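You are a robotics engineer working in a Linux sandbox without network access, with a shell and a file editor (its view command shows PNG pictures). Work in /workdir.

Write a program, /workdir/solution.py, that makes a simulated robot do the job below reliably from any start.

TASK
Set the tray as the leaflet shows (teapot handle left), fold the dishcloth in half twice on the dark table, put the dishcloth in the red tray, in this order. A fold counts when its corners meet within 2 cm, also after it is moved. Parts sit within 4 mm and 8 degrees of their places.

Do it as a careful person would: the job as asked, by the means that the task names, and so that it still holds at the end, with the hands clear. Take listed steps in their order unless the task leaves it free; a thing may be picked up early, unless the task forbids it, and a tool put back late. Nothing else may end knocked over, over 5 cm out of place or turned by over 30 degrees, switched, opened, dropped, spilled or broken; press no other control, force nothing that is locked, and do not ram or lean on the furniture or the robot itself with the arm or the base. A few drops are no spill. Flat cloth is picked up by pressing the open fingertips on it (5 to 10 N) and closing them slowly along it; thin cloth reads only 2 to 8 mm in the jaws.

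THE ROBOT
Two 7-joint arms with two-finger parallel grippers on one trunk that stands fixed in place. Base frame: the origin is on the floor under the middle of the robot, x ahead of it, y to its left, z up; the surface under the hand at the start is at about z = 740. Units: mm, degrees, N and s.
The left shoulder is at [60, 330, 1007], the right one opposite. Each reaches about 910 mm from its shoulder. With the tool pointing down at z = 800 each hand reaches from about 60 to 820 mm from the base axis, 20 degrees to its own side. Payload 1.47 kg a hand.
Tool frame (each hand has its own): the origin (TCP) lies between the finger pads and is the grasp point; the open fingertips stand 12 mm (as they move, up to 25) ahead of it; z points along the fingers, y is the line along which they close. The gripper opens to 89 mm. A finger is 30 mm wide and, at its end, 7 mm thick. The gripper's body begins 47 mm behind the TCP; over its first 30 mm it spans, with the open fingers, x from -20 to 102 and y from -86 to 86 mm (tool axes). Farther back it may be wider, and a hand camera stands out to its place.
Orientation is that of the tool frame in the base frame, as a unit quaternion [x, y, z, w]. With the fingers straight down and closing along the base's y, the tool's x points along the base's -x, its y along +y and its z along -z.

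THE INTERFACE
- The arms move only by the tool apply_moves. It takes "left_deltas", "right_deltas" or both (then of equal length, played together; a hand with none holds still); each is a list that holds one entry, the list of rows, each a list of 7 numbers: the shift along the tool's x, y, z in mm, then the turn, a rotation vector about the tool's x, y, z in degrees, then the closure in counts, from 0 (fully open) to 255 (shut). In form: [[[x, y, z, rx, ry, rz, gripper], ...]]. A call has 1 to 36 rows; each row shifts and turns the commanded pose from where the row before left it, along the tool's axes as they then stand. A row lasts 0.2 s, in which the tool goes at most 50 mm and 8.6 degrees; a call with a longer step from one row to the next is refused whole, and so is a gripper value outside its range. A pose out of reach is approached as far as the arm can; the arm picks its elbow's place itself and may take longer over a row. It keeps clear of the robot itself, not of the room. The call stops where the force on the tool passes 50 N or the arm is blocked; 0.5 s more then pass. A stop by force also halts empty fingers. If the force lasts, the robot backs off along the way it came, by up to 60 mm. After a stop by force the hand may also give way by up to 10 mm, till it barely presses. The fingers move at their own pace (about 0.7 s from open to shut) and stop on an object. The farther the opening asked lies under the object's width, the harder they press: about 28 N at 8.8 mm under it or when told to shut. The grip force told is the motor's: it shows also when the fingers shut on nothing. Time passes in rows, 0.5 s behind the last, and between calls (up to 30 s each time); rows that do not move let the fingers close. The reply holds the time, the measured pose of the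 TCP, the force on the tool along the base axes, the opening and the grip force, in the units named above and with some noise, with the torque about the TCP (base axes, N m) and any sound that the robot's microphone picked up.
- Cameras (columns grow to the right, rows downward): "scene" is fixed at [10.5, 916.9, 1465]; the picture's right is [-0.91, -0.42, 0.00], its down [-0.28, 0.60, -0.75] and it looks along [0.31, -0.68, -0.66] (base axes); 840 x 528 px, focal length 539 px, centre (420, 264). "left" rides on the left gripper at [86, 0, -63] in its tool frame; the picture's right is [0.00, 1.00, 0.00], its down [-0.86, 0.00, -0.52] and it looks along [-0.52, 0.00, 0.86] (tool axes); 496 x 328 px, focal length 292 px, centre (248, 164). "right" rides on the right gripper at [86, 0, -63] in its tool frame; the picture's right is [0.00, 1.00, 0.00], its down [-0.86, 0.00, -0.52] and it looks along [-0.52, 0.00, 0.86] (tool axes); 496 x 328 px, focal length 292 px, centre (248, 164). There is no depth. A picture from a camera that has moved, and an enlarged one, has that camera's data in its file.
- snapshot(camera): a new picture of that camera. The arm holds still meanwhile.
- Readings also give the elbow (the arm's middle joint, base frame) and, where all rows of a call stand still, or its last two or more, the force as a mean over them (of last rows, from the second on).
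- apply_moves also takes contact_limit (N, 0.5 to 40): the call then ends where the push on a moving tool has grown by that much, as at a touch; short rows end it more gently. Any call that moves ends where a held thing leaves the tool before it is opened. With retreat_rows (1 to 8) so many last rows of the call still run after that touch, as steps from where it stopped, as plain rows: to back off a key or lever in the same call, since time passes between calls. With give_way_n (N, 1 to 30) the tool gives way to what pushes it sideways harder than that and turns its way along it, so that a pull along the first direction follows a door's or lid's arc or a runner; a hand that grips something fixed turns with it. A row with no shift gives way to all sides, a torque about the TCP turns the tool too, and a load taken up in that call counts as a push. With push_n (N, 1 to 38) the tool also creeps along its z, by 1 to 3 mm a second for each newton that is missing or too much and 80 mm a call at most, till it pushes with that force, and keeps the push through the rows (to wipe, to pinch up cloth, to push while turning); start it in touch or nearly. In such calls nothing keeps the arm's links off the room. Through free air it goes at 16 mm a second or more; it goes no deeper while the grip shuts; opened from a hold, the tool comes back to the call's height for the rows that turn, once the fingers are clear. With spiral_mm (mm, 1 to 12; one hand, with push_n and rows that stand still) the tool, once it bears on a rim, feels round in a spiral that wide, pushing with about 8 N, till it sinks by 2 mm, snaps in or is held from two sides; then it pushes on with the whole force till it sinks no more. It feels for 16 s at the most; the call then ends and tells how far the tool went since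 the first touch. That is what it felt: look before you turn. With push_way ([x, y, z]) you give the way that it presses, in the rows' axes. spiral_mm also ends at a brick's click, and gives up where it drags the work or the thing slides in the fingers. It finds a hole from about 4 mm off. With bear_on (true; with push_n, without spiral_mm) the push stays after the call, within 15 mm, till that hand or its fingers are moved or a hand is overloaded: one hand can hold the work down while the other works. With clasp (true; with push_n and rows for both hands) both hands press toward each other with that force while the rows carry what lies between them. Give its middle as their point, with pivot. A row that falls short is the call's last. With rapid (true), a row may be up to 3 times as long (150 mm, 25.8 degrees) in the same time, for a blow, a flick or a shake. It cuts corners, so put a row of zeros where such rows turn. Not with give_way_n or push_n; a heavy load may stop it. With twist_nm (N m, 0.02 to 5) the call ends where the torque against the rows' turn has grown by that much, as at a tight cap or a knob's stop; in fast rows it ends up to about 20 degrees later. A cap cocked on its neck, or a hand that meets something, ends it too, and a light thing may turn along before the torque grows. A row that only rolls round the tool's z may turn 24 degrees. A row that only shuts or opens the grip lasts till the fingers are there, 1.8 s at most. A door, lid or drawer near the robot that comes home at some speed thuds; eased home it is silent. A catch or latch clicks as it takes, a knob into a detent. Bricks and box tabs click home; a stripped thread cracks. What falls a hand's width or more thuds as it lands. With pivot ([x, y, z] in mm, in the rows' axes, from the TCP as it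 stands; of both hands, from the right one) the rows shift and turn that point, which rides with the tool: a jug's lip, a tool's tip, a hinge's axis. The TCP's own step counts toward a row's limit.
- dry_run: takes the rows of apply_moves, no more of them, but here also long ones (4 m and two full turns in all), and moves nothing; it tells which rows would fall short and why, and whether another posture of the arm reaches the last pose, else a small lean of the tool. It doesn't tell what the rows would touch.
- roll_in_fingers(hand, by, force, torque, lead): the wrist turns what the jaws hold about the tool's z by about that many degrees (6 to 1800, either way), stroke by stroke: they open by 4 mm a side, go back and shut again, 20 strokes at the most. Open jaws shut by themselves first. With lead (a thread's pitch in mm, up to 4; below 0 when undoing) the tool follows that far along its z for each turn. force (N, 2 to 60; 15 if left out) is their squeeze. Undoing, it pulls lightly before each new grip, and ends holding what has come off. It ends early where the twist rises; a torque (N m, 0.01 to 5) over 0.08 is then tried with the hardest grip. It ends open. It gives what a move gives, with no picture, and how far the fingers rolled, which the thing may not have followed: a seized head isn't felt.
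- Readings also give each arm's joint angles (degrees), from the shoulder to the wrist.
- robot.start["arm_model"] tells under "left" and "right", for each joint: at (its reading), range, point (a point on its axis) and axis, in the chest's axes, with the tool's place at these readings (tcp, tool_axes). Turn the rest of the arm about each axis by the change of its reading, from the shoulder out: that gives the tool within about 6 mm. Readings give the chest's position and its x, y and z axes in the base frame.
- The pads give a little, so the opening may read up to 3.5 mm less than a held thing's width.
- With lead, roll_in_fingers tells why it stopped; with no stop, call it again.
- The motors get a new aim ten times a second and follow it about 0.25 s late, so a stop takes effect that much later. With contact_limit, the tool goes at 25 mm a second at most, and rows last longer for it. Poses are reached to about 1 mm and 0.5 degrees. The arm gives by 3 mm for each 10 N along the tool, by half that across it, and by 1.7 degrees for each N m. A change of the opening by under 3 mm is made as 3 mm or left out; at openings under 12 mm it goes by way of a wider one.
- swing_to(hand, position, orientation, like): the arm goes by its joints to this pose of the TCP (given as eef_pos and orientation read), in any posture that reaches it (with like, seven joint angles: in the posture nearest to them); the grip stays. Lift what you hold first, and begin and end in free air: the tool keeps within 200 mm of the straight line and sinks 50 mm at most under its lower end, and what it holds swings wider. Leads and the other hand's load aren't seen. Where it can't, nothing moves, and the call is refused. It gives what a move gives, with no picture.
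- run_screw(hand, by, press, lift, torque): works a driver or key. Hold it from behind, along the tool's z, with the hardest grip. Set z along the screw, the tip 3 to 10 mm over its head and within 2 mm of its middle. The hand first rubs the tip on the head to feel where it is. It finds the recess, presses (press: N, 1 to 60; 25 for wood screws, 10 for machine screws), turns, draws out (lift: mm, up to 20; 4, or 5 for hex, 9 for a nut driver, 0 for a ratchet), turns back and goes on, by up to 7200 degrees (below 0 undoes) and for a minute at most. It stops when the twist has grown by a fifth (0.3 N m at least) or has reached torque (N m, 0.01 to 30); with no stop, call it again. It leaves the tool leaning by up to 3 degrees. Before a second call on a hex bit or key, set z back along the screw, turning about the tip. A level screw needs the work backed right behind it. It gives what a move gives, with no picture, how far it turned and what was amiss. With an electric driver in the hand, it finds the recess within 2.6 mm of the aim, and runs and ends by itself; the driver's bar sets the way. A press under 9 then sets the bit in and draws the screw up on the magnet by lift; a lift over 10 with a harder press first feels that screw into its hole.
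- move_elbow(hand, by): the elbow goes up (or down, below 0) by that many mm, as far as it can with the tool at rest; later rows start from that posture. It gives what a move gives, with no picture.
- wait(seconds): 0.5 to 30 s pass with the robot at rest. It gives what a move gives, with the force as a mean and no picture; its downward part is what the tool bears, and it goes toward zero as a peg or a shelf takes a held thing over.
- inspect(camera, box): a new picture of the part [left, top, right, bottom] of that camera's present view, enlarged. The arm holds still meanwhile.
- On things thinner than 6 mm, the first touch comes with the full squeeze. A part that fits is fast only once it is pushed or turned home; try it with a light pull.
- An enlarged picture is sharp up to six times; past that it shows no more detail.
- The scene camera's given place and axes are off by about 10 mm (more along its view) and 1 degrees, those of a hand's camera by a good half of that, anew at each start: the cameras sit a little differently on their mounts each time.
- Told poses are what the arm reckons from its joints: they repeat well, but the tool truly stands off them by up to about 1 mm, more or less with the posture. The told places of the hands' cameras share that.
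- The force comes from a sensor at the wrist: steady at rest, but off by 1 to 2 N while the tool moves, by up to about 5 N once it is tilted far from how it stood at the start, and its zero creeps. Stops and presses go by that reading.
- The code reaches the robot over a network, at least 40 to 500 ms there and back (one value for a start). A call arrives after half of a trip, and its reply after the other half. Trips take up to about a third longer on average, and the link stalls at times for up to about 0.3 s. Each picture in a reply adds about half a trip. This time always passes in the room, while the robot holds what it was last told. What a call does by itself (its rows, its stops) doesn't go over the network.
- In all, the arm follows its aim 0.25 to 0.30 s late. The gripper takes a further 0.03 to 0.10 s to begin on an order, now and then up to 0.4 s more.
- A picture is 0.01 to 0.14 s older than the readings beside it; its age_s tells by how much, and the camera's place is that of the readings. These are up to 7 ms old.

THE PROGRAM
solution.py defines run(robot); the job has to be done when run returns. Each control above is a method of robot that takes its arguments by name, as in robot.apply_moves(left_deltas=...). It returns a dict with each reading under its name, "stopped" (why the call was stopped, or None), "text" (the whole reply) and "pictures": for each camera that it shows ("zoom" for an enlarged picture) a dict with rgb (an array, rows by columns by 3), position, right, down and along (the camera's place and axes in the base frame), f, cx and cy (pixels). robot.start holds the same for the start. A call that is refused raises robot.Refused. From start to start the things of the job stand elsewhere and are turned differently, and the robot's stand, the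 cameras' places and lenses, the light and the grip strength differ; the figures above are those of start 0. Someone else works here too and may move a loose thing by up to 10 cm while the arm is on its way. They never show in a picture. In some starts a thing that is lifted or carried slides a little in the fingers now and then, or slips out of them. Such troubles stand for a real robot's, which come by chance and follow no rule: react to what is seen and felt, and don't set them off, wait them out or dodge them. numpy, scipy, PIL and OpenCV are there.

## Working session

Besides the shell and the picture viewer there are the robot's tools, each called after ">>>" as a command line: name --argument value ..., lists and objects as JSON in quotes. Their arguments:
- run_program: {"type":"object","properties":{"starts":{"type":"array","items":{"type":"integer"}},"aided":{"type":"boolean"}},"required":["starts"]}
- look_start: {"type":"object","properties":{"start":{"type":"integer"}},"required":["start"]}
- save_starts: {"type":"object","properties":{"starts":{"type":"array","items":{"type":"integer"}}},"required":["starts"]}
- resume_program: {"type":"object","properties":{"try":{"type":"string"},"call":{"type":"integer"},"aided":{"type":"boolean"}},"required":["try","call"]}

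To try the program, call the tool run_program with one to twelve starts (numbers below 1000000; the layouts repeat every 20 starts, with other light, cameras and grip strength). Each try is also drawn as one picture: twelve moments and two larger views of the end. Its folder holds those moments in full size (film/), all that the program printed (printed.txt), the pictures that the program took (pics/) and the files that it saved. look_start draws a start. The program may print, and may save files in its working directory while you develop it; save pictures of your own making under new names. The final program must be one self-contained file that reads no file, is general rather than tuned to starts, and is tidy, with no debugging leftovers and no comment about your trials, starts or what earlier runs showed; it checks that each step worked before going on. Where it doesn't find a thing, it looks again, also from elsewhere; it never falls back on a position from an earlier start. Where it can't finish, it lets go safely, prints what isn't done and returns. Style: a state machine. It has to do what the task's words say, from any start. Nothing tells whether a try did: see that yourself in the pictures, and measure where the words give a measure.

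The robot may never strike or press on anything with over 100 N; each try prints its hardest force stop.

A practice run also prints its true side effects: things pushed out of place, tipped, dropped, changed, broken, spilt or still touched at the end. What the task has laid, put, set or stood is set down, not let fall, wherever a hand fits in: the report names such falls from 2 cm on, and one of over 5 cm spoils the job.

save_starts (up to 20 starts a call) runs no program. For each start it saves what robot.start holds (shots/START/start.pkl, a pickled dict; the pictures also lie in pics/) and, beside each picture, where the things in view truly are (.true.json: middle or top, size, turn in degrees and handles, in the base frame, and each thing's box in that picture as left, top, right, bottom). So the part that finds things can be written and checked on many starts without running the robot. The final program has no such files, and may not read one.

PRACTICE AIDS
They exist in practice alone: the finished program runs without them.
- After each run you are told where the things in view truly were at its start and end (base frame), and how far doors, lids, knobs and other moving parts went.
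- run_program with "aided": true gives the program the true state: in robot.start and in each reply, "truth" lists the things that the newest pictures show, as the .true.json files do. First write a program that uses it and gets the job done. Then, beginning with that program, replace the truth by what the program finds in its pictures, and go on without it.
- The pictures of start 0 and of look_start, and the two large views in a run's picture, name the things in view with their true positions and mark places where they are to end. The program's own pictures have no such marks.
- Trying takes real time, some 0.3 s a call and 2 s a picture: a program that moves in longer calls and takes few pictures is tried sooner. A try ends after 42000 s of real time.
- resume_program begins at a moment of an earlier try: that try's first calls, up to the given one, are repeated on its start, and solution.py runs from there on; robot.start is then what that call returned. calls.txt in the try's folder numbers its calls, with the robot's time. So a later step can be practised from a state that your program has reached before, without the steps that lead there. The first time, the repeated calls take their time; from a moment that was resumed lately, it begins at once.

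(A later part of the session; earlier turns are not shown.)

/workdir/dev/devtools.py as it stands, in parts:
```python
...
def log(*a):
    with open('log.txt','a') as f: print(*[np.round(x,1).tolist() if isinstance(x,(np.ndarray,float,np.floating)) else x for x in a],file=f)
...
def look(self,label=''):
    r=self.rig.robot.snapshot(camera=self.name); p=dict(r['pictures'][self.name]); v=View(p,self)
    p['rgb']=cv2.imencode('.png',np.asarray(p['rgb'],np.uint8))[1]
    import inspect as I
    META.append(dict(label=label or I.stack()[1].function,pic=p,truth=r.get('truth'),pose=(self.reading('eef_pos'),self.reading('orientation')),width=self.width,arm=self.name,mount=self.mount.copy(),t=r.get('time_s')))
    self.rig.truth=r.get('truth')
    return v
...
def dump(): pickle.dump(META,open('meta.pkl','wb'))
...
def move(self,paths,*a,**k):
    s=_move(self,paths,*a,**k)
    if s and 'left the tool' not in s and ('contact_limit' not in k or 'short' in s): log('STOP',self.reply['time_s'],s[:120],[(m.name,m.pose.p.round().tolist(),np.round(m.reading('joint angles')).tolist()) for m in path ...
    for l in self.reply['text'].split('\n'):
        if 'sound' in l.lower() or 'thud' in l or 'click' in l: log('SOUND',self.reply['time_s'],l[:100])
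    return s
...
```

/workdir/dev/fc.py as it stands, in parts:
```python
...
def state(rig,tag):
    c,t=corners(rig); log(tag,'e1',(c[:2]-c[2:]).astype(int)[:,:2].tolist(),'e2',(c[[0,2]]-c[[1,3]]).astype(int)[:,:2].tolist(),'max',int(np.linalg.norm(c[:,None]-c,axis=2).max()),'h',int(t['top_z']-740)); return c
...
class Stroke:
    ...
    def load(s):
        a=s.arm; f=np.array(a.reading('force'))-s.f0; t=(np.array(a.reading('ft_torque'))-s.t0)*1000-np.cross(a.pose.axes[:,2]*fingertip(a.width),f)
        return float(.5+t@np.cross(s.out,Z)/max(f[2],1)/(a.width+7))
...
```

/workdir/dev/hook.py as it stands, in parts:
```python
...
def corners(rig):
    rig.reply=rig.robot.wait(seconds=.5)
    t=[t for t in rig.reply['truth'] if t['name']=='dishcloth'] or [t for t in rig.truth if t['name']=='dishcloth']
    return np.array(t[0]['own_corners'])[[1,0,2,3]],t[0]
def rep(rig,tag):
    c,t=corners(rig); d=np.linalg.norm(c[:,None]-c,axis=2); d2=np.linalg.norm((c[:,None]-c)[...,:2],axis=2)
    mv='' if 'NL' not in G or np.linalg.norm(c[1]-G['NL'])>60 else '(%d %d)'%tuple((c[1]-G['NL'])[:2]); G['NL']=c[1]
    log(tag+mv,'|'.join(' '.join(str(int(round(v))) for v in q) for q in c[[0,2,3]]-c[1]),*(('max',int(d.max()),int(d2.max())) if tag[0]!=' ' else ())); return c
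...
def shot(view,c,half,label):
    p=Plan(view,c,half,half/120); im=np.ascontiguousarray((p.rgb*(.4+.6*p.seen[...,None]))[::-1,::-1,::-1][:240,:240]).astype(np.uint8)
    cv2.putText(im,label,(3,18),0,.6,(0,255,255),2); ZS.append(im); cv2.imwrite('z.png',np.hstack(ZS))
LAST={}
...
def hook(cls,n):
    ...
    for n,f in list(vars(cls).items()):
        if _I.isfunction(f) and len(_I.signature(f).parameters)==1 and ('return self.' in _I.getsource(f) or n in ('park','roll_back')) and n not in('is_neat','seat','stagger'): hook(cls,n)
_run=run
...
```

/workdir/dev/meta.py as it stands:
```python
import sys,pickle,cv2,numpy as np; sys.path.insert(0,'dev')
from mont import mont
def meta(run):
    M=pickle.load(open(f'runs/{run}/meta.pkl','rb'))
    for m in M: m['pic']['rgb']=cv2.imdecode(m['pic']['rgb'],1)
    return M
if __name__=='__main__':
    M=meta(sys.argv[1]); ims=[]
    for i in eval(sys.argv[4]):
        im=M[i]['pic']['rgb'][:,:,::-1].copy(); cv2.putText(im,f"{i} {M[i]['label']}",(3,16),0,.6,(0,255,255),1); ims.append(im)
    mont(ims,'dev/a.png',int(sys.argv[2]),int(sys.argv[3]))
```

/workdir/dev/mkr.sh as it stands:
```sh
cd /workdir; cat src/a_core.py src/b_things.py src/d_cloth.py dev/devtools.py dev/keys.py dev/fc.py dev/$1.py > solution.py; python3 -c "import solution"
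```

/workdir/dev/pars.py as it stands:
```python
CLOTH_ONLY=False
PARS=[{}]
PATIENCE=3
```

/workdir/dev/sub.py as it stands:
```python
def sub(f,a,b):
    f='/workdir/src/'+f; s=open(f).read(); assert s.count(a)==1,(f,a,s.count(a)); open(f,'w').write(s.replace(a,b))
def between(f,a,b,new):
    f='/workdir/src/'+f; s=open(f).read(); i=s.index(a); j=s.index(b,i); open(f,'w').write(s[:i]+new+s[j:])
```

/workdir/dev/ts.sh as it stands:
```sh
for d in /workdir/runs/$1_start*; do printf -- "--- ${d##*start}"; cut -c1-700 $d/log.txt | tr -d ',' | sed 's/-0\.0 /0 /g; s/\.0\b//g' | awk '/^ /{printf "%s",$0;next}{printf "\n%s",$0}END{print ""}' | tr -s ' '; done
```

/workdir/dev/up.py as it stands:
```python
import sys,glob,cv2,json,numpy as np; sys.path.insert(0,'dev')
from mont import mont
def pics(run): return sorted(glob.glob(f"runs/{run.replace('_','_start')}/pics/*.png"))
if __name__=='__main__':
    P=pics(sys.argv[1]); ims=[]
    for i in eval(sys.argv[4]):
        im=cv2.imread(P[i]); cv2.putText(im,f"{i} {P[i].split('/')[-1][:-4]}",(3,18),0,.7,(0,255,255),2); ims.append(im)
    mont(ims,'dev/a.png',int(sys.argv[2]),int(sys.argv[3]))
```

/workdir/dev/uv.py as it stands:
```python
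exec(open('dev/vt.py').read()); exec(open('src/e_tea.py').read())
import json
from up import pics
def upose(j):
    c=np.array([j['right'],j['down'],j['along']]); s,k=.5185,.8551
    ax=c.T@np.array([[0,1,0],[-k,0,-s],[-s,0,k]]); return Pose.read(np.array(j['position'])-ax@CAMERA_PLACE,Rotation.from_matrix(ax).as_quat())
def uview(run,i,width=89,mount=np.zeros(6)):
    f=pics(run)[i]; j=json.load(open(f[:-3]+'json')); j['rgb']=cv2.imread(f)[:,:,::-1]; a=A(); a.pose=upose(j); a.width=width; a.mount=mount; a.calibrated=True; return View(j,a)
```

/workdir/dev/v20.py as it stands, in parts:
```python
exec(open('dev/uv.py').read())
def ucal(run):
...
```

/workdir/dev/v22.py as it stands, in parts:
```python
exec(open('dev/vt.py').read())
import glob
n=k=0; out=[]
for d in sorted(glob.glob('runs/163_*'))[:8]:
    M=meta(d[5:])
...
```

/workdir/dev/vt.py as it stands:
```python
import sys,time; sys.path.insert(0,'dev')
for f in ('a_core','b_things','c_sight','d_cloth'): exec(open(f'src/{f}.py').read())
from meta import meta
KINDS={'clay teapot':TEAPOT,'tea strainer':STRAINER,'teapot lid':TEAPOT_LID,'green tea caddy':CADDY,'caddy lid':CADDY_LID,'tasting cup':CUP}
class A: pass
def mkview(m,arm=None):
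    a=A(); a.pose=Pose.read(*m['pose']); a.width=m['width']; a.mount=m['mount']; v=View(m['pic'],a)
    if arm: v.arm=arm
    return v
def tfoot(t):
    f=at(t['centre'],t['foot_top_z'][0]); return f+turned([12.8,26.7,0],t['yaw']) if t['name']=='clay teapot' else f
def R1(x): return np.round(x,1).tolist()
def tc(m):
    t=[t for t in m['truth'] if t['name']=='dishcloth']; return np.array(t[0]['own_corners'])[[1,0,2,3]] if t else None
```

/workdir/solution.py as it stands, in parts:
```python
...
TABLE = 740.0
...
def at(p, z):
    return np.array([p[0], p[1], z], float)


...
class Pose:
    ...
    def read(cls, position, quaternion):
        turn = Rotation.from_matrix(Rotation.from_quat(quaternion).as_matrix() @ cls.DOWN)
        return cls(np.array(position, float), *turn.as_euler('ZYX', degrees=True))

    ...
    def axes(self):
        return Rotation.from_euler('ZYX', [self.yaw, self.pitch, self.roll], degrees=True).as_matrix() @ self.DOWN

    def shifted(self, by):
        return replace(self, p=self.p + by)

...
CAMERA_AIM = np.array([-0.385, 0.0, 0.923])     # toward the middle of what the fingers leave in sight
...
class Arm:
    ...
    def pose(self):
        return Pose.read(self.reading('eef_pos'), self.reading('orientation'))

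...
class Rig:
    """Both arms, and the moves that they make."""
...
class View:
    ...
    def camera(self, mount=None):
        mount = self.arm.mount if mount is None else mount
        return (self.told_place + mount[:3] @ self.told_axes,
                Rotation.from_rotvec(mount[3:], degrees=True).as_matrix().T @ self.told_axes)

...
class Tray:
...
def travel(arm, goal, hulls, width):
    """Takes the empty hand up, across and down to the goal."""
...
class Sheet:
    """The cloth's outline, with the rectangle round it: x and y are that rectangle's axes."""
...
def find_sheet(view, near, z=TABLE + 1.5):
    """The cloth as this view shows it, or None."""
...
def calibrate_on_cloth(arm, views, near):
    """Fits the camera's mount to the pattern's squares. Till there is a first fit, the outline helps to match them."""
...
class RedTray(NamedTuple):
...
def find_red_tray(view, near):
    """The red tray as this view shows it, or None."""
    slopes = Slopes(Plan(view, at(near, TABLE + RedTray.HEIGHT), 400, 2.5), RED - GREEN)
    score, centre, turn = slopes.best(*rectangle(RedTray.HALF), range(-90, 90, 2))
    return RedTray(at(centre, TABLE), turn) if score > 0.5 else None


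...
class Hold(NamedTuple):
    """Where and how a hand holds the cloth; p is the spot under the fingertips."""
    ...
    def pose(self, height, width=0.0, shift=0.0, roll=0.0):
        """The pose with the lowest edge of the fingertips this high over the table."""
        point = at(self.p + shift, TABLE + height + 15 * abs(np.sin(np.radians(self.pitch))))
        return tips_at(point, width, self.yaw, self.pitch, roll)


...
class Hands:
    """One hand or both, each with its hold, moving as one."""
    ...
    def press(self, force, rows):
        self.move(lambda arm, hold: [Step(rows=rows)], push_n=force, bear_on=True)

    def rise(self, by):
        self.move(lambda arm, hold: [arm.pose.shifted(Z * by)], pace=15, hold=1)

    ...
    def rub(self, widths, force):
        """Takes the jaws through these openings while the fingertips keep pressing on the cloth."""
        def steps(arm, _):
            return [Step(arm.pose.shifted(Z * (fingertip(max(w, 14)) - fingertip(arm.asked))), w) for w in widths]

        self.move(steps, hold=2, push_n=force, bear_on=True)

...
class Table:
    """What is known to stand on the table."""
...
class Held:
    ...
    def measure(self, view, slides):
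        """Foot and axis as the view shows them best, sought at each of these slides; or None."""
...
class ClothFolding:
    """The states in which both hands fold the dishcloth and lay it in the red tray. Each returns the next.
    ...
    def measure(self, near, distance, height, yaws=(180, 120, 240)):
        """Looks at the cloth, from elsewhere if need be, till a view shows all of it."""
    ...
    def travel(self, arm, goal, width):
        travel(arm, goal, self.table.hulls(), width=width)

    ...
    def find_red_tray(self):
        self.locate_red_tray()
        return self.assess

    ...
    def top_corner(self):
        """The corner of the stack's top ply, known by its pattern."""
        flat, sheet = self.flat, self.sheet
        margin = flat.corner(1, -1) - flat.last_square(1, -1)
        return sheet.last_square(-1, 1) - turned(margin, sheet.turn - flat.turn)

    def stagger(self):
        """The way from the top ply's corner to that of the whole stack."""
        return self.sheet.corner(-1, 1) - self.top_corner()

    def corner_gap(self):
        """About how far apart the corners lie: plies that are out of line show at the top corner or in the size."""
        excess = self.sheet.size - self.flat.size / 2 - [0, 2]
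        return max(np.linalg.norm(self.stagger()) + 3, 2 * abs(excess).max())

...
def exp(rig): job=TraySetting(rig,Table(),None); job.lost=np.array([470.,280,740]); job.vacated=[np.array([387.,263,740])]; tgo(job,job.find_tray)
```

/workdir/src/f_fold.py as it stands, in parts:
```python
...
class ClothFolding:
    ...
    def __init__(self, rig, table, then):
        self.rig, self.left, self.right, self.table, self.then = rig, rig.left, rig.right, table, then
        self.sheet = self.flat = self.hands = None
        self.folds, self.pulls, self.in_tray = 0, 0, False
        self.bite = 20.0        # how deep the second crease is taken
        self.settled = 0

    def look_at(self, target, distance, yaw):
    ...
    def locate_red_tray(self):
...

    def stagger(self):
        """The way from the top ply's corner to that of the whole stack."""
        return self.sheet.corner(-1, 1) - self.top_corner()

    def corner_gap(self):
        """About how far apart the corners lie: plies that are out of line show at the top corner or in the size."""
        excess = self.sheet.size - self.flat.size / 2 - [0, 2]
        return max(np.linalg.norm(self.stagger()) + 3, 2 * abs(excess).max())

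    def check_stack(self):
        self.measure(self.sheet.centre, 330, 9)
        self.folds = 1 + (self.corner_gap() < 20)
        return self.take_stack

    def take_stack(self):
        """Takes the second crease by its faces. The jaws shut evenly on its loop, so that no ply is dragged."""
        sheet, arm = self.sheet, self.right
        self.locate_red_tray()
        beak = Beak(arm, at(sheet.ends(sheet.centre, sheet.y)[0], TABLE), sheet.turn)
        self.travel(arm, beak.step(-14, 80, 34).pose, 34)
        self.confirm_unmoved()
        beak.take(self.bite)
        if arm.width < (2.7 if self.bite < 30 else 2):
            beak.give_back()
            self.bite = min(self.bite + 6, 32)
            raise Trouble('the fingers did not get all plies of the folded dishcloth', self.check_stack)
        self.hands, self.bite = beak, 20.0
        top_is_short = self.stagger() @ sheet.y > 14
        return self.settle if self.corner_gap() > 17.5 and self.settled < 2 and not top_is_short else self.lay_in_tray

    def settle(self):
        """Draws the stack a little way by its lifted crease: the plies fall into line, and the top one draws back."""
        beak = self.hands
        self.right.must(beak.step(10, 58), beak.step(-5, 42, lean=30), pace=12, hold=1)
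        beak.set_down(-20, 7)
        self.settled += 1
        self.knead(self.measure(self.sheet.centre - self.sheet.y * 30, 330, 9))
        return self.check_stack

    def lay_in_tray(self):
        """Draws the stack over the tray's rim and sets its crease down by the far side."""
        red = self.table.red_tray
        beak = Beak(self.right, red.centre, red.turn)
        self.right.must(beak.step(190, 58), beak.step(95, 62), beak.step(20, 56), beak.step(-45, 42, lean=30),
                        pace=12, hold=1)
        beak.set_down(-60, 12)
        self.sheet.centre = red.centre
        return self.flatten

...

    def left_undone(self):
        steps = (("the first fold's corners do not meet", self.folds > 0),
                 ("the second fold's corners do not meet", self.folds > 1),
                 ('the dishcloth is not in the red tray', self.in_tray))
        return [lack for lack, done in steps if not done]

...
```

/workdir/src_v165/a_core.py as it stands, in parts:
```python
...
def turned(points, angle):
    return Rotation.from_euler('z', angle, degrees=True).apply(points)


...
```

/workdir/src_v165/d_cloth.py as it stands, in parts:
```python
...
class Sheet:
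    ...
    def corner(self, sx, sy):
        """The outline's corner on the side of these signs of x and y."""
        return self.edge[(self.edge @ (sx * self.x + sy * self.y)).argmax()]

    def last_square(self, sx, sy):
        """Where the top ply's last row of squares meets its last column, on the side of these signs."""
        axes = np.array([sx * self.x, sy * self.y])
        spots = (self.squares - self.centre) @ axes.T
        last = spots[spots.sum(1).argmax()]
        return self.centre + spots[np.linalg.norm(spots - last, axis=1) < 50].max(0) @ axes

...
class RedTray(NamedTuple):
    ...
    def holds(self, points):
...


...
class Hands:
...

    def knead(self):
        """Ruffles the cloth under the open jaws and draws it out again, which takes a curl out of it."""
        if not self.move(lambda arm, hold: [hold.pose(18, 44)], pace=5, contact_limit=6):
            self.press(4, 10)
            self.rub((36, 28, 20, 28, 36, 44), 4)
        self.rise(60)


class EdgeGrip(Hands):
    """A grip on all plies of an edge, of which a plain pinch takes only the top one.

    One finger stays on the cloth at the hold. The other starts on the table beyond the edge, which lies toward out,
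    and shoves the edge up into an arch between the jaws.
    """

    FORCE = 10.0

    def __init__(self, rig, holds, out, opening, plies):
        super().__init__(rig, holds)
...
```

```bash
cd /workdir && cat > dev/mk4.py <<'E'
# register unaided runs for resuming in the cloth stage
exec(open('dev/uv.py').read())
import os
D=eval(open('dev/rd4.txt').read()) if os.path.exists('dev/rd4.txt') else {}
for r in sys.argv[1:]:
    P=pics(r); I=[i for i,p in enumerate(P) if 'right' in p]; a=A(); a.mount=np.zeros(6); a.calibrated=False
    def V(k):
        v=uview(r,I[k]); v.arm=a; return v
    def aim(v):
        p,_=v.camera(); d=v.pose.axes@CAMERA_AIM; return p+d*(TABLE-p[2])/d[2]
    near=find_sheet(V(0),aim(V(0))).centre; calibrate_on_cloth(a,[V(1),V(2),V(3)],near); calibrate_on_cloth(a,[V(k) for k in(1,2,3,4)],near)
    red=find_red_tray(V(5),aim(V(5))); s=next(s for s in (find_sheet(V(k),near) for k in (6,7,8)) if s and s.whole)
    j=json.load(open(P[I[0]][:-3]+'json'))
    D[r]=dict(times=[float(l.split()[1]) for l in open(f"runs/{r.replace('_','_start')}/calls.txt") if 'snapshot' in l][-30:],f=j['f'],mount=a.mount.tolist(),red=(red.centre.tolist(),red.turn),flat=(s.edge[::2].round(1).tolist(),s.squares.round(1).tolist()))
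    print(r,a.mount.round(1),red,s.size.round())
open('dev/rd4.txt','w').write(repr(D))
E
python3 dev/mk4.py 165_202 165_207 165_201 166_202 166_206
cat > dev/w0.py <<'E'
def job_of(rig):
    f=rig.right.look().f; ds=[d for d in RD.values() if abs(d['f']-f)<.06]; d=min(ds,key=lambda d:abs(np.array(d['times'])+1-rig.reply['time_s']).min())
    t=Table(); t.red_tray=RedTray(np.array(d['red'][0]),d['red'][1]); t.tray=Tray(t.red_tray.centre+[85,625,0]); job=ClothFolding(rig,t,None)
    rig.right.mount=np.array(d['mount']); rig.right.calibrated=True; job.flat,job.sheet=[Sheet(*map(np.array,d['flat']),True) for _ in 'ab']; job.folds=2
    job.sheet.centre=at(corners(rig)[1]['centre'],749); return job
def go(state,until=None):
    job=state.__self__; n=0
    while state and state.__name__!=until and n<3:
        try: state=state()
        except Trouble as e: state=e.remedy or job.recover; n+=1
def see(job,tag,h=14):
    s=job.measure(job.sheet.centre,330,h); rep(job.rig,tag); log(' st',*job.stagger()[:2].round(),'gap',int(job.corner_gap())); shot(LAST['right'],s.centre,125,tag)
def slide(job,by,F,back=30):
    s,R=job.sheet,job.right; h=Hold(job.top_corner()+s.x*38-s.y*back,s.turn+90); H=Hands(job.rig,{R:h})
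    job.travel(R,h.pose(50,30),30); H.move(lambda a,h:[h.pose(18,30)],pace=5,contact_limit=6,hold=2); H.press(F,12); z=R.pose.p[2]-h.pose(0,30).p[2]
    H.move(lambda a,h:[a.pose.shifted(s.y*by)],pace=3,hold=1,push_n=F,bear_on=True); H.rise(60); log('z',z); see(job,'sl%d'%F)
def draw(job,by,F=6,up=10,back=25,w=44):
    s,R=job.sheet,job.right; h=Hold(job.top_corner()+s.x*38-s.y*back,s.turn+90); H=Hands(job.rig,{R:h})
    job.travel(R,h.pose(50,w),w); H.move(lambda a,h:[h.pose(18,w)],pace=5,contact_limit=6,hold=2); H.press(F,10)
    H.rub([*np.linspace(w,14,5)[1:],0],F); low=R.pose; log('w',R.width); rep(job.rig,' p')
    R.move(low.shifted(Z*up),low.shifted(Z*up+s.y*by),low.shifted(Z*2+s.y*by),pace=4,hold=1); rep(job.rig,' m')
    H.press(4,5); H.rub(np.linspace(14,w,5),4); H.rise(60); see(job,'dr')
def run(robot):
    import traceback
    rig=Rig(robot); rig.truth=[]; rig.reply=robot.wait(seconds=.5)
    for a in (rig.left,rig.right): a.asked=a.width
    try: exp(rig)
    except Exception: log(traceback.format_exc()[-350:])
    finally: dump()
E
cat > dev/ww.sh <<'E'
cd /workdir; (cat src/[a-g]_*.py dev/devtools.py dev/pars.py dev/hook.py dev/w0.py; printf "RD="; cat dev/rd4.txt; echo; echo "def exp(rig):"; echo "    job=job_of(rig); L,R=rig.left,rig.right; $1") > solution.py; python3 -c "import solution"
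E
sh dev/ww.sh "see(job,'S'); slide(job,15,3); draw(job,15); slide(job,10,6)"
```

```text
165_202 [ 0.2 -0.7 -9.1 -0.2  0.1  0. ] RedTray(centre=array([ 500.57825131, -499.06050922,  740.        ]), turn=0) [354. 281.]Traceback (most recent call last):
  File "/workdir/dev/mk4.py", line 12, in <module>
    red=find_red_tray(V(5),aim(V(5))); s=next(s for s in (find_sheet(V(k),near) for k in (6,7,8)) if s and s.whole)
                                         ~~~~^^^^^^^^^^^^^^^^^^^^^^^^^^^^^^^^^^^^^^^^^^^^^^^^^^^^^^^^^^^^^^^^^^^^^^
StopIteration
cat: dev/rd4.txt: No such file or directory
Traceback (most recent call last):
  File "<string>", line 1, in <module>
    import solution
  File "/workdir/solution.py", line 2229
    RD=
       ^
SyntaxError: invalid syntax
```

>>> resume_program --try "166_start202" --call 287 --aided true

```text
start 202: the program crashed; ended at 525 s after 0 calls; force stops 0; side effects: none; picture: runs/169_start202/film.png
truly, at the start (base frame, mm): clay teapot middle [375.0, 211.0, 772.0], turned -2.0 degrees; tea strainer middle [344.0, 62.0, 758.0], turned 84.0 degrees; teapot lid middle [353.0, -33.0, 756.0], turned 116.0 degrees; green tea caddy middle [441.0, 55.0, 775.0], turned 96.0 degrees; caddy lid middle [507.0, -53.0, 750.0], turned 87.0 degrees; tasting cup middle [590.0, 319.0, 765.0], turned 133.0 degrees; tasting cup middle [591.0, 432.0, 765.0], turned -9.0 degrees; tasting cup middle [502.0, 367.0, 765.0], turned 27.0 degrees; tasting cup middle [339.0, 375.0, 765.0], turned -117.0 degrees; dishcloth middle [491.0, -248.0, 741.0], its own corners [[317.0, -104.0, 741.0], [314.0, -377.0, 741.0], [657.0, -386.0, 741.0], [660.0, -112.0, 742.0]], 100% lying open; dark table top [630.0, -100.0, 740.0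], turned -90.0 degrees; towel basket top [500.0, -500.0, 745.0], turned -90.0 degrees; bamboo tea tray middle [585.0, 125.0, 748.0], turned -90.0 degrees; tea tray leaflet middle [826.0, 163.0, 873.0], turned -94.0 degrees
truly, at the end (base frame, mm): clay teapot middle [633.0, 172.0, 780.0], turned 179.0 degrees; tea strainer middle [619.0, 146.0, 796.0], turned 104.0 degrees; teapot lid middle [620.0, 146.0, 823.0], turned -174.0 degrees; green tea caddy middle [626.0, 37.0, 783.0], turned 86.0 degrees; caddy lid middle [626.0, 37.0, 814.0], turned 138.0 degrees; tasting cup middle [533.0, 30.0, 773.0], turned 102.0 degrees; tasting cup middle [533.0, 158.0, 773.0], turned -69.0 degrees; tasting cup middle [533.0, 93.0, 773.0], turned -74.0 degrees; tasting cup middle [533.0, 221.0, 773.0], turned -38.0 degrees; dishcloth middle [501.0, -505.0, 749.0], its own corners [[421.0, -427.0, 748.0], [427.0, -428.0, 754.0], [418.0, -459.0, 754.0], [432.0, -434.0, 746.0]], 29% lying open; dark table top [630.0, -100.0, 740.0], turned -90.0 degrees; towel basket top [500.0, -500.0, 745.0], turned -90.0 degrees; red tray middle [500.0, -500.0, 755.0], turned -90.0 degrees; bamboo tea tray middle [585.0, 125.0, 748.0], turned -90.0 degrees
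Traceback (most recent call last):
  File "solution.py", line 2229
    RD=
       ^
SyntaxError: invalid syntax
```

```bash
cd /workdir && sh dev/ts.sh 169
```

```text
--- 202cut: /workdir/runs/169_start202/log.txt: No such file or directory
```

View /workdir/runs/169_start202/z.png

```text
The path /workdir/runs/169_start202/z.png does not exist. Please provide a valid path.
```

```bash
cd /workdir && sed -i 's/s=next(s for s in (find_sheet(V(k),near) for k in (6,7,8)) if s and s.whole)/s=next(s for s in (find_sheet(V(k),aim(V(k))) for k in (6,7,8,9)) if s and s.whole)/' dev/mk4.py; for r in 165_202 165_207 165_201 166_202 166_206; do python3 dev/mk4.py $r 2>&1 | tail -1; done; sh dev/ww.sh "see(job,'S'); slide(job,15,3); draw(job,15); slide(job,10,6)"
```

```text
165_202 [ 0.2 -0.7 -9.1 -0.2  0.1  0. ] RedTray(centre=array([ 500.57825131, -499.06050922,  740.        ]), turn=0) [354. 281.]
165_207 [-0.2  5.5  8.3 -0.   0.1  0.1] RedTray(centre=array([ 499.55367999, -347.45425616,  740.        ]), turn=0) [354. 282.]
165_201 [-1.6 -1.8  4.2  0.3 -0.4  1.5] RedTray(centre=array([ 496.30769393, -394.77010065,  740.        ]), turn=-2) [354. 279.]
166_202 [ 0.4 -0.1 -9.7 -0.1  0.1 -0.1] RedTray(centre=array([ 500.50858114, -497.69731813,  740.        ]), turn=0) [354. 282.]
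166_206 [ 2.  -4.2 -0.8 -0.3 -0.4  0. ] RedTray(centre=array([ 399.67126326, -397.23749605,  740.        ]), turn=0) [359. 286.]
```

>>> resume_program --try "166_start202" --call 287 --aided true

```text
start 202: the program ran to its end; ended at 599 s after 35 calls; force stops 0; side effects: none; picture: runs/170_start202/film.png
truly, at the start (base frame, mm): clay teapot middle [375.0, 211.0, 772.0], turned -2.0 degrees; tea strainer middle [344.0, 62.0, 758.0], turned 84.0 degrees; teapot lid middle [353.0, -33.0, 756.0], turned 116.0 degrees; green tea caddy middle [441.0, 55.0, 775.0], turned 96.0 degrees; caddy lid middle [507.0, -53.0, 750.0], turned 87.0 degrees; tasting cup middle [590.0, 319.0, 765.0], turned 133.0 degrees; tasting cup middle [591.0, 432.0, 765.0], turned -9.0 degrees; tasting cup middle [502.0, 367.0, 765.0], turned 27.0 degrees; tasting cup middle [339.0, 375.0, 765.0], turned -117.0 degrees; dishcloth middle [491.0, -248.0, 741.0], its own corners [[317.0, -104.0, 741.0], [314.0, -377.0, 741.0], [657.0, -386.0, 741.0], [660.0, -112.0, 742.0]], 100% lying open; dark table top [630.0, -100.0, 740.0], turned -90.0 degrees; towel basket top [500.0, -500.0, 745.0], turned -90.0 degrees; bamboo tea tray middle [585.0, 125.0, 748.0], turned -90.0 degrees; tea tray leaflet middle [826.0, 163.0, 873.0], turned -94.0 degrees
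truly, at the end (base frame, mm): clay teapot middle [633.0, 172.0, 780.0], turned 179.0 degrees; tea strainer middle [619.0, 146.0, 796.0], turned 104.0 degrees; teapot lid middle [620.0, 146.0, 823.0], turned -174.0 degrees; green tea caddy middle [626.0, 37.0, 783.0], turned 86.0 degrees; caddy lid middle [626.0, 37.0, 814.0], turned 138.0 degrees; tasting cup middle [533.0, 30.0, 773.0], turned 102.0 degrees; tasting cup middle [533.0, 158.0, 773.0], turned -69.0 degrees; tasting cup middle [533.0, 93.0, 773.0], turned -74.0 degrees; tasting cup middle [533.0, 221.0, 773.0], turned -38.0 degrees; dishcloth middle [512.0, -487.0, 749.0], its own corners [[441.0, -406.0, 748.0], [446.0, -406.0, 754.0], [436.0, -420.0, 752.0], [450.0, -412.0, 746.0]], 28% lying open; dark table top [630.0, -100.0, 740.0], turned -90.0 degrees; towel basket top [500.0, -500.0, 745.0], turned -90.0 degrees; red tray middle [500.0, -500.0, 755.0], turned -90.0 degrees; bamboo tea tray middle [585.0, 125.0, 748.0], turned -90.0 degrees
```

```bash
cd /workdir && sh dev/ts.sh 170
```

```text
--- 202
S 6 -1 6|-3 -32 6|11 -7 -2 max 32 32 st 8 28 gap 31
z 10
sl3(4 14) 6 -1 7|-6 -31 6|10 -7 -2 max 32 32 st 6 23 gap 26
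w 2.3 p(13 -1) 5 -4 8|5 -32 1|9 -8 -2 m(-3 2) 6 -1 4|10 -19 2|10 -8 -2
dr(3 1) 6 -2 7|-5 -17 4|9 -8 -2 max 18 18 st 5 11 gap 15
z 9.6
sl6(3 5) 5 0 6|-5 -14 4|9 -6 -2 max 17 17 st 6 8 gap 12
```

View /workdir/runs/170_start202/z.png

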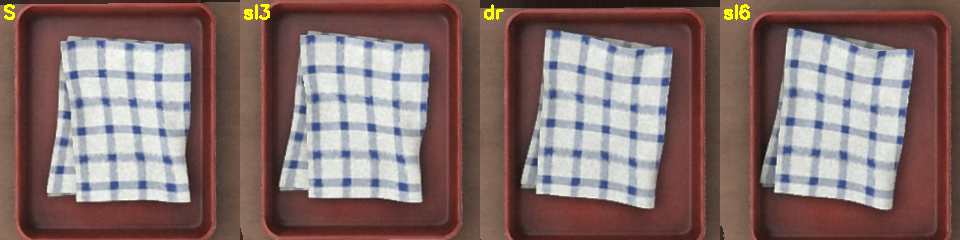

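```bash
cd /workdir && cat > dev/v23.py <<'E'
exec(open('dev/vt.py').read()); exec(open('src/e_tea.py').read()); exec(open('src/f_fold.py').read())
import glob,pickle
out=[]
for d in sorted(glob.glob('runs/163_*')+glob.glob('runs/15[4-9]_*')+glob.glob('runs/145_*')+glob.glob('runs/144_*')):
    try: M=meta(d[5:])
    except Exception: continue
    C=[k for k,m in enumerate(M) if m['label'].startswith('confirm') and m['arm']=='right']
    if len(C)<3: continue
    m=M[C[0]-1]; flat=find_sheet(mkview(m),tc(m).mean(0))
    if flat.size[0]<300: continue
    for k in range(C[1],len(M)):
        m=M[k]
        if m['label']!='measure' or tc(m) is None: continue
        c=tc(m)
        if np.ptp(c[:,1])>60: continue
        t=[t for t in m['truth'] if t['name']=='dishcloth'][0]; h=14 if c[:,2].min()>744 else 9
        s=find_sheet(mkview(m),t['centre'],TABLE+h)
        if s and s.whole: out.append((d[5:].replace('start',''),k,h,(flat.edge,flat.squares),(s.edge,s.squares),c,tc(M[C[0]-1])))
pickle.dump(out,open('dev/stk.pkl','wb')); print(len(out))
E
python3 dev/v23.py; cat > dev/v24.py <<'E'
exec(open('dev/vt.py').read()); exec(open('src/e_tea.py').read()); exec(open('src/f_fold.py').read())
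import pickle
D=pickle.load(open('dev/stk.pkl','rb')); E=[]; last={}
for r,k,h,f,s,c,cf in D:
    j=ClothFolding.__new__(ClothFolding); j.flat,j.sheet=Sheet(*f,True),Sheet(*s,True)
    e=[*(j.top_corner()-c[2])[:2],*(j.sheet.corner(-1,1)-c[1])[:2],*(j.flat.corner(1,-1)-cf[2])[:2],*turned(j.flat.corner(1,-1)-j.flat.last_square(1,-1),-j.flat.turn)[:2],*turned(c[2]-j.sheet.last_square(-1,1),-j.sheet.turn)[:2],j.corner_gap(),cdist(c,c).max()]
    E.append(e); last[r]=e,c
print('top err, stack corner - c0, flat corner err, flat margin, true margin, gap, true'); print(np.mean(E,0).round(1),np.std(E,0).round(1),sep='\n')
for r,(e,c) in last.items(): print(r,*np.round(e).astype(int),'|',*(c[[0,2,3]]-c[1]).round().astype(int).ravel())
E
python3 dev/v24.py
```

```text
0
top err, stack corner - c0, flat corner err, flat margin, true margin, gap, true
nan
nan
numpy/_core/fromnumeric.py:3860: RuntimeWarning: Mean of empty slice.
  return _methods._mean(a, axis=axis, dtype=dtype,
numpy/_core/_methods.py:144: RuntimeWarning: invalid value encountered in scalar divide
  ret = ret.dtype.type(ret / rcount)
numpy/_core/_methods.py:222: RuntimeWarning: Degrees of freedom <= 0 for slice
  ret = _var(a, axis=axis, dtype=dtype, out=out, ddof=ddof,
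numpy/_core/_methods.py:180: RuntimeWarning: invalid value encountered in divide
  arrmean = um.true_divide(arrmean, div, out=arrmean,
numpy/_core/_methods.py:214: RuntimeWarning: invalid value encountered in scalar divide
  ret = ret.dtype.type(ret / rcount)
```

```bash
cd /workdir && python3 -c "
exec(open('dev/vt.py').read())
M=meta('163_start38'); print([m['label'][:7] for m in M][-22:])"; sed -i "s/m\['label'\]!='measure'/m['label']!='look_at' or abs(m['pose'][0][2]-977)>25/" dev/v23.py; python3 dev/v23.py; python3 dev/v24.py 2>&1 | head -60
```

```text
['look_at', 'confirm', 'look_at', 'confirm', 'take_ed', 'turn_ov', 'turn_ov', 'turn_ov', 'turn_ov', 'turn_ov', 'turn_ov', 'turn_ov', 'turn_ov', 'turn_ov', 'turn_ov', 'look_at', 'look_at', 'confirm', 'look_at', 'look_at', 'look_at', 'look_at']
94
top err, stack corner - c0, flat corner err, flat margin, true margin, gap, true
[  0.6   1.7   2.7  -0.1  -1.3  -0.8  14.4 -10.2 -14.9   8.4  15.2  18.1]
[1.7 3.  2.7 3.8 1.4 1.2 0.8 0.6 1.1 3.1 2.8 3.1]
144_59 1 2 3 -1 -1 -1 14 -11 -16 9 14 16 | -1 -6 6 6 -13 6 10 -5 -2
144_66 1 -1 2 -4 -1 -1 14 -9 -15 10 16 18 | 1 -4 7 4 -16 7 10 -5 -2
144_70 -3 -1 2 -2 0 0 16 -10 -14 11 16 17 | 15 -1 3 14 -10 2 8 -8 -2
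144_71 1 4 -1 -3 -2 -1 14 -11 -15 8 12 18 | -2 -3 5 2 -15 6 12 -3 -2
144_75 0 3 2 0 0 0 15 -11 -15 8 16 18 | 0 -6 6 0 -16 6 10 -4 -2
144_77 0 0 3 -1 -2 -1 14 -10 -14 10 14 16 | 8 -4 5 8 -11 8 11 -5 -2
144_90 -2 1 2 -1 0 1 16 -10 -13 9 19 20 | 12 -2 4 8 -17 7 9 -5 -2
144_97 0 0 2 -3 -1 -2 16 -9 -15 9 13 14 | 2 -5 8 1 -13 6 8 -6 -2
145_20 1 3 1 -3 -2 -2 14 -11 -15 8 13 18 | 1 -4 5 2 -16 7 11 -3 -2
145_22 1 2 3 1 -3 -4 14 -10 -16 8 15 17 | 3 2 13 2 -13 6 12 -2 -1
145_23 0 2 3 -2 -1 0 14 -11 -14 9 12 15 | 4 -3 7 7 -12 6 10 -5 -2
145_24 1 2 4 -1 -1 0 14 -10 -15 8 13 16 | 3 -4 7 8 -12 7 9 -5 -2
145_26 -1 -1 2 -2 -1 -1 15 -10 -14 11 10 14 | 13 5 4 9 -6 6 8 -3 -2
145_30 6 27 1 3 4 1 15 -10 -15 -17 22 25 | 3 1 18 -5 -19 5 9 -4 -2
145_33 2 3 3 -2 -3 1 14 -10 -17 7 13 17 | 8 1 7 2 -15 4 11 -2 -2
145_34 -1 1 2 -1 -3 -1 13 -11 -12 10 13 14 | 12 -3 3 11 -8 5 8 -7 -1
145_36 1 2 3 -2 0 0 15 -10 -16 8 14 16 | 3 -3 4 3 -15 4 9 -4 -2
145_37 0 3 2 -1 -1 1 15 -9 -15 6 19 23 | -4 -9 5 -6 -18 6 11 -5 -2
163_38 2 1 3 -2 -1 -1 14 -10 -17 9 15 15 | 11 1 3 10 -11 3 9 -8 -2
163_39 0 1 2 -3 -1 -1 14 -10 -15 9 15 16 | 6 -5 5 4 -15 4 8 -4 -2
163_40 0 0 2 -1 -3 -1 14 -10 -14 10 16 16 | 16 -2 1 9 -12 6 8 -4 -2
163_43 1 1 3 -2 -1 -4 13 -12 -14 11 14 16 | 4 -4 5 8 -12 6 9 -4 -2
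163_44 3 2 3 -2 -2 -1 13 -11 -16 9 19 20 | 17 6 7 13 -13 7 9 -7 -2
163_45 2 2 2 -1 -3 -1 13 -11 -15 8 16 16 | 7 0 6 7 -14 4 11 -5 -2
163_46 0 1 2 -1 -1 0 15 -10 -14 9 17 18 | 8 -2 6 10 -14 6 10 -5 -2
163_49 0 1 2 -1 0 0 15 -10 -15 8 15 15 | 0 -4 5 -1 -14 4 4 -6 -2
163_50 1 1 4 -1 -2 0 15 -9 -16 8 16 16 | 2 -3 6 -1 -14 8 7 -5 -2
163_51 1 1 2 -2 -2 -1 15 -10 -16 9 13 16 | 4 -5 7 2 -13 7 12 -5 -2
```

```bash
cd /workdir && cat > dev/e16.py <<'E'
import sys; sys.path.insert(0,'dev')
from sub import *
between('d_cloth.py','''    def knead(self):''','''

class EdgeGrip''','''    def knead(self, draw=None):
        """Ruffles the top ply and spreads it again, which takes out a curl. Between, it may draw the ply aside."""
        if not self.move(lambda arm, hold: [hold.pose(18, 44)], pace=5, contact_limit=6):
            if draw is None:
                self.press(4, 10)
                self.rub((36, 28, 20, 28, 36, 44), 4)
            else:
                self.press(6, 10)
                self.rub((36, 29, 21, 14, 0), 6)
                self.move(lambda arm, hold: [arm.pose.shifted(by) for by in (Z * 10, Z * 10 + draw, Z * 2 + draw)],
                          pace=4, hold=1)
                self.press(4, 5)
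                self.rub((14, 21, 29, 36, 44), 4)
        self.rise(60)
''')
between('f_fold.py','''    def stagger(self):''','''    def take_stack(self):''','''    def stagger(self):
        """The way from the top ply's corner to that of the whole stack, which the outline rounds off."""
        sheet = self.sheet
        return sheet.corner(-1, 1) - sheet.x * 2 + sheet.y * 3 - self.top_corner()

    def corner_gap(self):
        """About how far apart the corners lie: plies that are out of line show at the top corner or in the size."""
        excess = self.sheet.size - self.flat.size / 2 - [0, 2]
        return max(np.linalg.norm(self.stagger() + Z * 6), 2 * abs(excess).max())

    def top_is_short(self):
        return self.stagger() @ self.sheet.y > 15.5

    def check_stack(self):
        self.measure(self.sheet.centre, 330, 9)
        self.folds = 1 + (self.corner_gap() < 20)
        return self.draw_top if self.top_is_short() and self.draws < 2 else self.take_stack

    def draw_top(self):
        """Draws the top ply toward the other corners."""
        sheet = self.sheet
        self.draws += 1
        self.knead(self.top_corner() + sheet.y * 3, np.clip(self.stagger() + sheet.x * 5 - sheet.y * 8, -20, 20))
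        return self.check_in_tray if self.in_tray else self.check_stack

''')
sub('f_fold.py','''        top_is_short = self.stagger() @ sheet.y > 14
        return self.settle if self.corner_gap() > 17.5 and self.settled < 2 and not top_is_short else self.lay_in_tray
''','''        is_loose = self.corner_gap() > 17.5 and not self.top_is_short()
        return self.settle if is_loose and self.settled < 2 else self.lay_in_tray
''')
sub('f_fold.py','''        self.knead(self.measure(self.sheet.centre - self.sheet.y * 30, 330, 9))''','''        self.knead(self.measure(self.sheet.centre - self.sheet.y * 30, 330, 9).corner(-1, 1))''')
sub('f_fold.py','''        self.settled = 0
''','''        self.settled = self.draws = 0
''')
between('f_fold.py','''        self.sheet.centre = red.centre
''','''    def left_undone''','''        self.sheet.centre, self.draws = red.centre, 0
        return self.flatten

    def knead(self, corner, draw=None):
        """Ruffles the stack by this corner, across the bend that the grip has left in it, which lays it flat."""
        sheet, red = self.sheet, self.table.red_tray
        spot = corner + sheet.x * 38 - sheet.y * 28
        if red.holds(sheet.centre[None]):
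            spot = red.centre + turned(np.clip(turned(spot - red.centre, -red.turn), -64, 64), red.turn)
        hold = Hold(spot, sheet.turn + 90)
        self.travel(self.right, hold.pose(50, 44), 44)
        Hands(self.rig, {self.right: hold}).knead(draw)

    def flatten(self):
        self.locate_red_tray()
        self.knead(self.measure(self.sheet.centre, 330, 14).corner(-1, 1))
        return self.check_in_tray

    def check_in_tray(self):
        self.in_tray = self.locate_red_tray().holds(self.measure(self.sheet.centre, 330, 14).edge)
        self.folds = 1 + (self.corner_gap() < 20)
        return self.draw_top if self.in_tray and self.top_is_short() and self.draws < 2 else self.then

''')
E
python3 dev/e16.py; sed -i "s/n not in('is_neat','seat','stagger')/n not in('is_neat','seat','stagger','top_is_short')/" dev/hook.py; for r in 145_37 145_30 144_90 163_44; do python3 dev/mk4.py $r 2>&1 | tail -1; grep snapshot runs/${r/_/_start}/calls.txt | tail -1; done; sh dev/ww.sh "go(job.check_in_tray)"
```

```text
145_37 [-3.8  4.3 -3.3  0.4  0.   0.5] RedTray(centre=array([ 400.26070474, -399.32585924,  740.        ]), turn=0) [344. 272.]
407 780.0 s snapshot
145_30 [-2.9 -3.9  7.8 -0.5 -1.6  1.8] RedTray(centre=array([ 400.62683667, -298.03774337,  740.        ]), turn=-2) [351. 281.]
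322 577.8 s snapshot
144_90 [ -3.5   3.1 -18.1  -0.    0.   -0.3] RedTray(centre=array([ 401.09615299, -298.80727217,  740.        ]), turn=0) [362. 289.]
312 604.8 s snapshot
163_44 [-0.5  1.2  9.5  0.5  0.2  0.9] RedTray(centre=array([ 400.07165749, -399.51552932,  740.        ]), turn=0) [351. 280.]
375 759.3 s snapshot
```

>>> resume_program --try "165_start202" --call 391 --aided true

```text
start 202: the program ran to its end; ended at 760 s after 8 calls; force stops 0; side effects: none; picture: runs/171_start202/film.png
truly, at the start (base frame, mm): clay teapot middle [375.0, 211.0, 772.0], turned -2.0 degrees; tea strainer middle [344.0, 62.0, 758.0], turned 84.0 degrees; teapot lid middle [353.0, -33.0, 756.0], turned 116.0 degrees; green tea caddy middle [441.0, 55.0, 775.0], turned 96.0 degrees; caddy lid middle [507.0, -53.0, 750.0], turned 87.0 degrees; tasting cup middle [590.0, 319.0, 765.0], turned 133.0 degrees; tasting cup middle [591.0, 432.0, 765.0], turned -9.0 degrees; tasting cup middle [502.0, 367.0, 765.0], turned 27.0 degrees; tasting cup middle [339.0, 375.0, 765.0], turned -117.0 degrees; dishcloth middle [491.0, -248.0, 741.0], its own corners [[317.0, -104.0, 741.0], [314.0, -377.0, 741.0], [657.0, -386.0, 741.0], [660.0, -112.0, 742.0]], 100% lying open; dark table top [630.0, -100.0, 740.0], turned -90.0 degrees; towel basket top [500.0, -500.0, 745.0], turned -90.0 degrees; bamboo tea tray middle [585.0, 125.0, 748.0], turned -90.0 degrees; tea tray leaflet middle [826.0, 163.0, 873.0], turned -94.0 degrees
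truly, at the end (base frame, mm): clay teapot middle [632.0, 171.0, 780.0], turned 177.0 degrees; tea strainer middle [620.0, 146.0, 796.0], turned 105.0 degrees; teapot lid middle [621.0, 146.0, 823.0], turned -174.0 degrees; green tea caddy middle [626.0, 37.0, 783.0], turned 86.0 degrees; caddy lid middle [626.0, 37.0, 814.0], turned 138.0 degrees; tasting cup middle [533.0, 29.0, 773.0], turned 103.0 degrees; tasting cup middle [533.0, 158.0, 773.0], turned -72.0 degrees; tasting cup middle [533.0, 94.0, 773.0], turned -72.0 degrees; tasting cup middle [532.0, 221.0, 773.0], turned -38.0 degrees; dishcloth middle [487.0, -495.0, 751.0], its own corners [[402.0, -433.0, 748.0], [406.0, -455.0, 749.0], [396.0, -451.0, 752.0], [412.0, -437.0, 746.0]], 27% lying open; dark table top [630.0, -100.0, 740.0], turned -90.0 degrees; towel basket top [500.0, -500.0, 745.0], turned -90.0 degrees; red tray middle [500.0, -500.0, 755.0], turned -90.0 degrees; orange offer flag middle [580.0, 700.0, 773.0], turned -90.0 degrees; bamboo tea tray middle [585.0, 125.0, 748.0], turned -90.0 degrees
```

>>> resume_program --try "165_start207" --call 305 --aided true

```text
start 207: the program ran to its end; ended at 707 s after 21 calls; force stops 0; side effects: none; picture: runs/172_start207/film.png
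truly, at the start (base frame, mm): clay teapot middle [389.0, 343.0, 772.0], turned -6.0 degrees; tea strainer middle [338.0, 209.0, 758.0], turned 98.0 degrees; teapot lid middle [331.0, 126.0, 756.0], turned 94.0 degrees; green tea caddy middle [435.0, 199.0, 775.0], turned 83.0 degrees; caddy lid middle [452.0, 122.0, 750.0], turned 83.0 degrees; tasting cup middle [645.0, 489.0, 765.0], turned 62.0 degrees; tasting cup middle [624.0, 588.0, 765.0], turned 146.0 degrees; tasting cup middle [429.0, 483.0, 765.0], turned -67.0 degrees; tasting cup middle [451.0, 575.0, 765.0], turned -150.0 degrees; dishcloth middle [532.0, -86.0, 741.0], its own corners [[365.0, 67.0, 741.0], [349.0, -206.0, 741.0], [691.0, -232.0, 741.0], [707.0, 41.0, 742.0]], 100% lying open; dark table top [630.0, 50.0, 740.0], turned -90.0 degrees; towel basket top [500.0, -350.0, 745.0], turned -90.0 degrees; bamboo tea tray middle [585.0, 275.0, 748.0], turned -90.0 degrees; red tray middle [500.0, -350.0, 755.0], turned -90.0 degrees
truly, at the end (base frame, mm): clay teapot middle [630.0, 322.0, 780.0], turned -179.0 degrees; tea strainer middle [619.0, 295.0, 796.0], turned 118.0 degrees; teapot lid middle [619.0, 295.0, 823.0], turned -166.0 degrees; green tea caddy middle [625.0, 187.0, 783.0], turned 63.0 degrees; caddy lid middle [626.0, 186.0, 814.0], turned 84.0 degrees; tasting cup middle [532.0, 243.0, 773.0], turned -37.0 degrees; tasting cup middle [533.0, 372.0, 773.0], turned -134.0 degrees; tasting cup middle [532.0, 179.0, 773.0], turned -106.0 degrees; tasting cup middle [533.0, 306.0, 773.0], turned -50.0 degrees; dishcloth middle [495.0, -335.0, 750.0], its own corners [[415.0, -260.0, 748.0], [427.0, -265.0, 751.0], [430.0, -278.0, 757.0], [425.0, -266.0, 746.0]], 27%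 lying open; dark table top [630.0, 50.0, 740.0], turned -90.0 degrees; towel basket top [500.0, -350.0, 745.0], turned -90.0 degrees; red tray middle [500.0, -350.0, 755.0], turned -90.0 degrees; bamboo tea tray middle [585.0, 275.0, 748.0], turned -90.0 degrees
```

>>> resume_program --try "166_start202" --call 287 --aided true

```text
start 202: the program ran to its end; ended at 568 s after 21 calls; force stops 0; side effects: none; picture: runs/173_start202/film.png
truly, at the start (base frame, mm): clay teapot middle [375.0, 211.0, 772.0], turned -2.0 degrees; tea strainer middle [344.0, 62.0, 758.0], turned 84.0 degrees; teapot lid middle [353.0, -33.0, 756.0], turned 116.0 degrees; green tea caddy middle [441.0, 55.0, 775.0], turned 96.0 degrees; caddy lid middle [507.0, -53.0, 750.0], turned 87.0 degrees; tasting cup middle [590.0, 319.0, 765.0], turned 133.0 degrees; tasting cup middle [591.0, 432.0, 765.0], turned -9.0 degrees; tasting cup middle [502.0, 367.0, 765.0], turned 27.0 degrees; tasting cup middle [339.0, 375.0, 765.0], turned -117.0 degrees; dishcloth middle [491.0, -248.0, 741.0], its own corners [[317.0, -104.0, 741.0], [314.0, -377.0, 741.0], [657.0, -386.0, 741.0], [660.0, -112.0, 742.0]], 100% lying open; dark table top [630.0, -100.0, 740.0], turned -90.0 degrees; towel basket top [500.0, -500.0, 745.0], turned -90.0 degrees; bamboo tea tray middle [585.0, 125.0, 748.0], turned -90.0 degrees; tea tray leaflet middle [826.0, 163.0, 873.0], turned -94.0 degrees
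truly, at the end (base frame, mm): clay teapot middle [633.0, 172.0, 780.0], turned 179.0 degrees; tea strainer middle [619.0, 146.0, 796.0], turned 104.0 degrees; teapot lid middle [620.0, 146.0, 823.0], turned -174.0 degrees; green tea caddy middle [626.0, 37.0, 783.0], turned 86.0 degrees; caddy lid middle [626.0, 37.0, 814.0], turned 138.0 degrees; tasting cup middle [533.0, 30.0, 773.0], turned 102.0 degrees; tasting cup middle [533.0, 158.0, 773.0], turned -69.0 degrees; tasting cup middle [533.0, 93.0, 773.0], turned -74.0 degrees; tasting cup middle [533.0, 221.0, 773.0], turned -38.0 degrees; dishcloth middle [509.0, -502.0, 749.0], its own corners [[428.0, -426.0, 748.0], [435.0, -427.0, 754.0], [435.0, -438.0, 753.0], [439.0, -433.0, 746.0]], 27% lying open; dark table top [630.0, -100.0, 740.0], turned -90.0 degrees; towel basket top [500.0, -500.0, 745.0], turned -90.0 degrees; red tray middle [500.0, -500.0, 755.0], turned -90.0 degrees; bamboo tea tray middle [585.0, 125.0, 748.0], turned -90.0 degrees
```

```bash
cd /workdir && for r in 171 172 173; do sh dev/ts.sh $r; done; grep snapshot runs/166_start202/calls.txt | tail -8 | tr '\n' ';'
```

```text
--- 202
_TRAY 4 -22 1|-6 -18 4|10 -4 -2 max 22 22 sz 180 142 st 6 16 gap 17
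--- 207
_TRAY 7 -4 7|9 -19 4|10 -5 -2 max 21 21 sz 172 141 st -7 18 gap 20
_TRAY(0 11) 12 -5 3|15 -18 9|10 -6 -2 max 25 23 sz 170 142 st -34 16 gap 38
--- 202
_TRAY 6 -1 6|-3 -32 6|11 -7 -2 max 32 32 sz 173 150 st 5 30 gap 31
_TRAY(7 1) 7 -1 6|7 -12 5|11 -7 -2 max 14 13 sz 174 140 st -7 9 gap 12
247 432.4 s snapshot;265 470.5 s snapshot;267 474.5 s snapshot;269 478.8 s snapshot;278 504.1 s snapshot;280 506.8 s snapshot;287 524.6 s snapshot;289 527.3 s snapshot;
```

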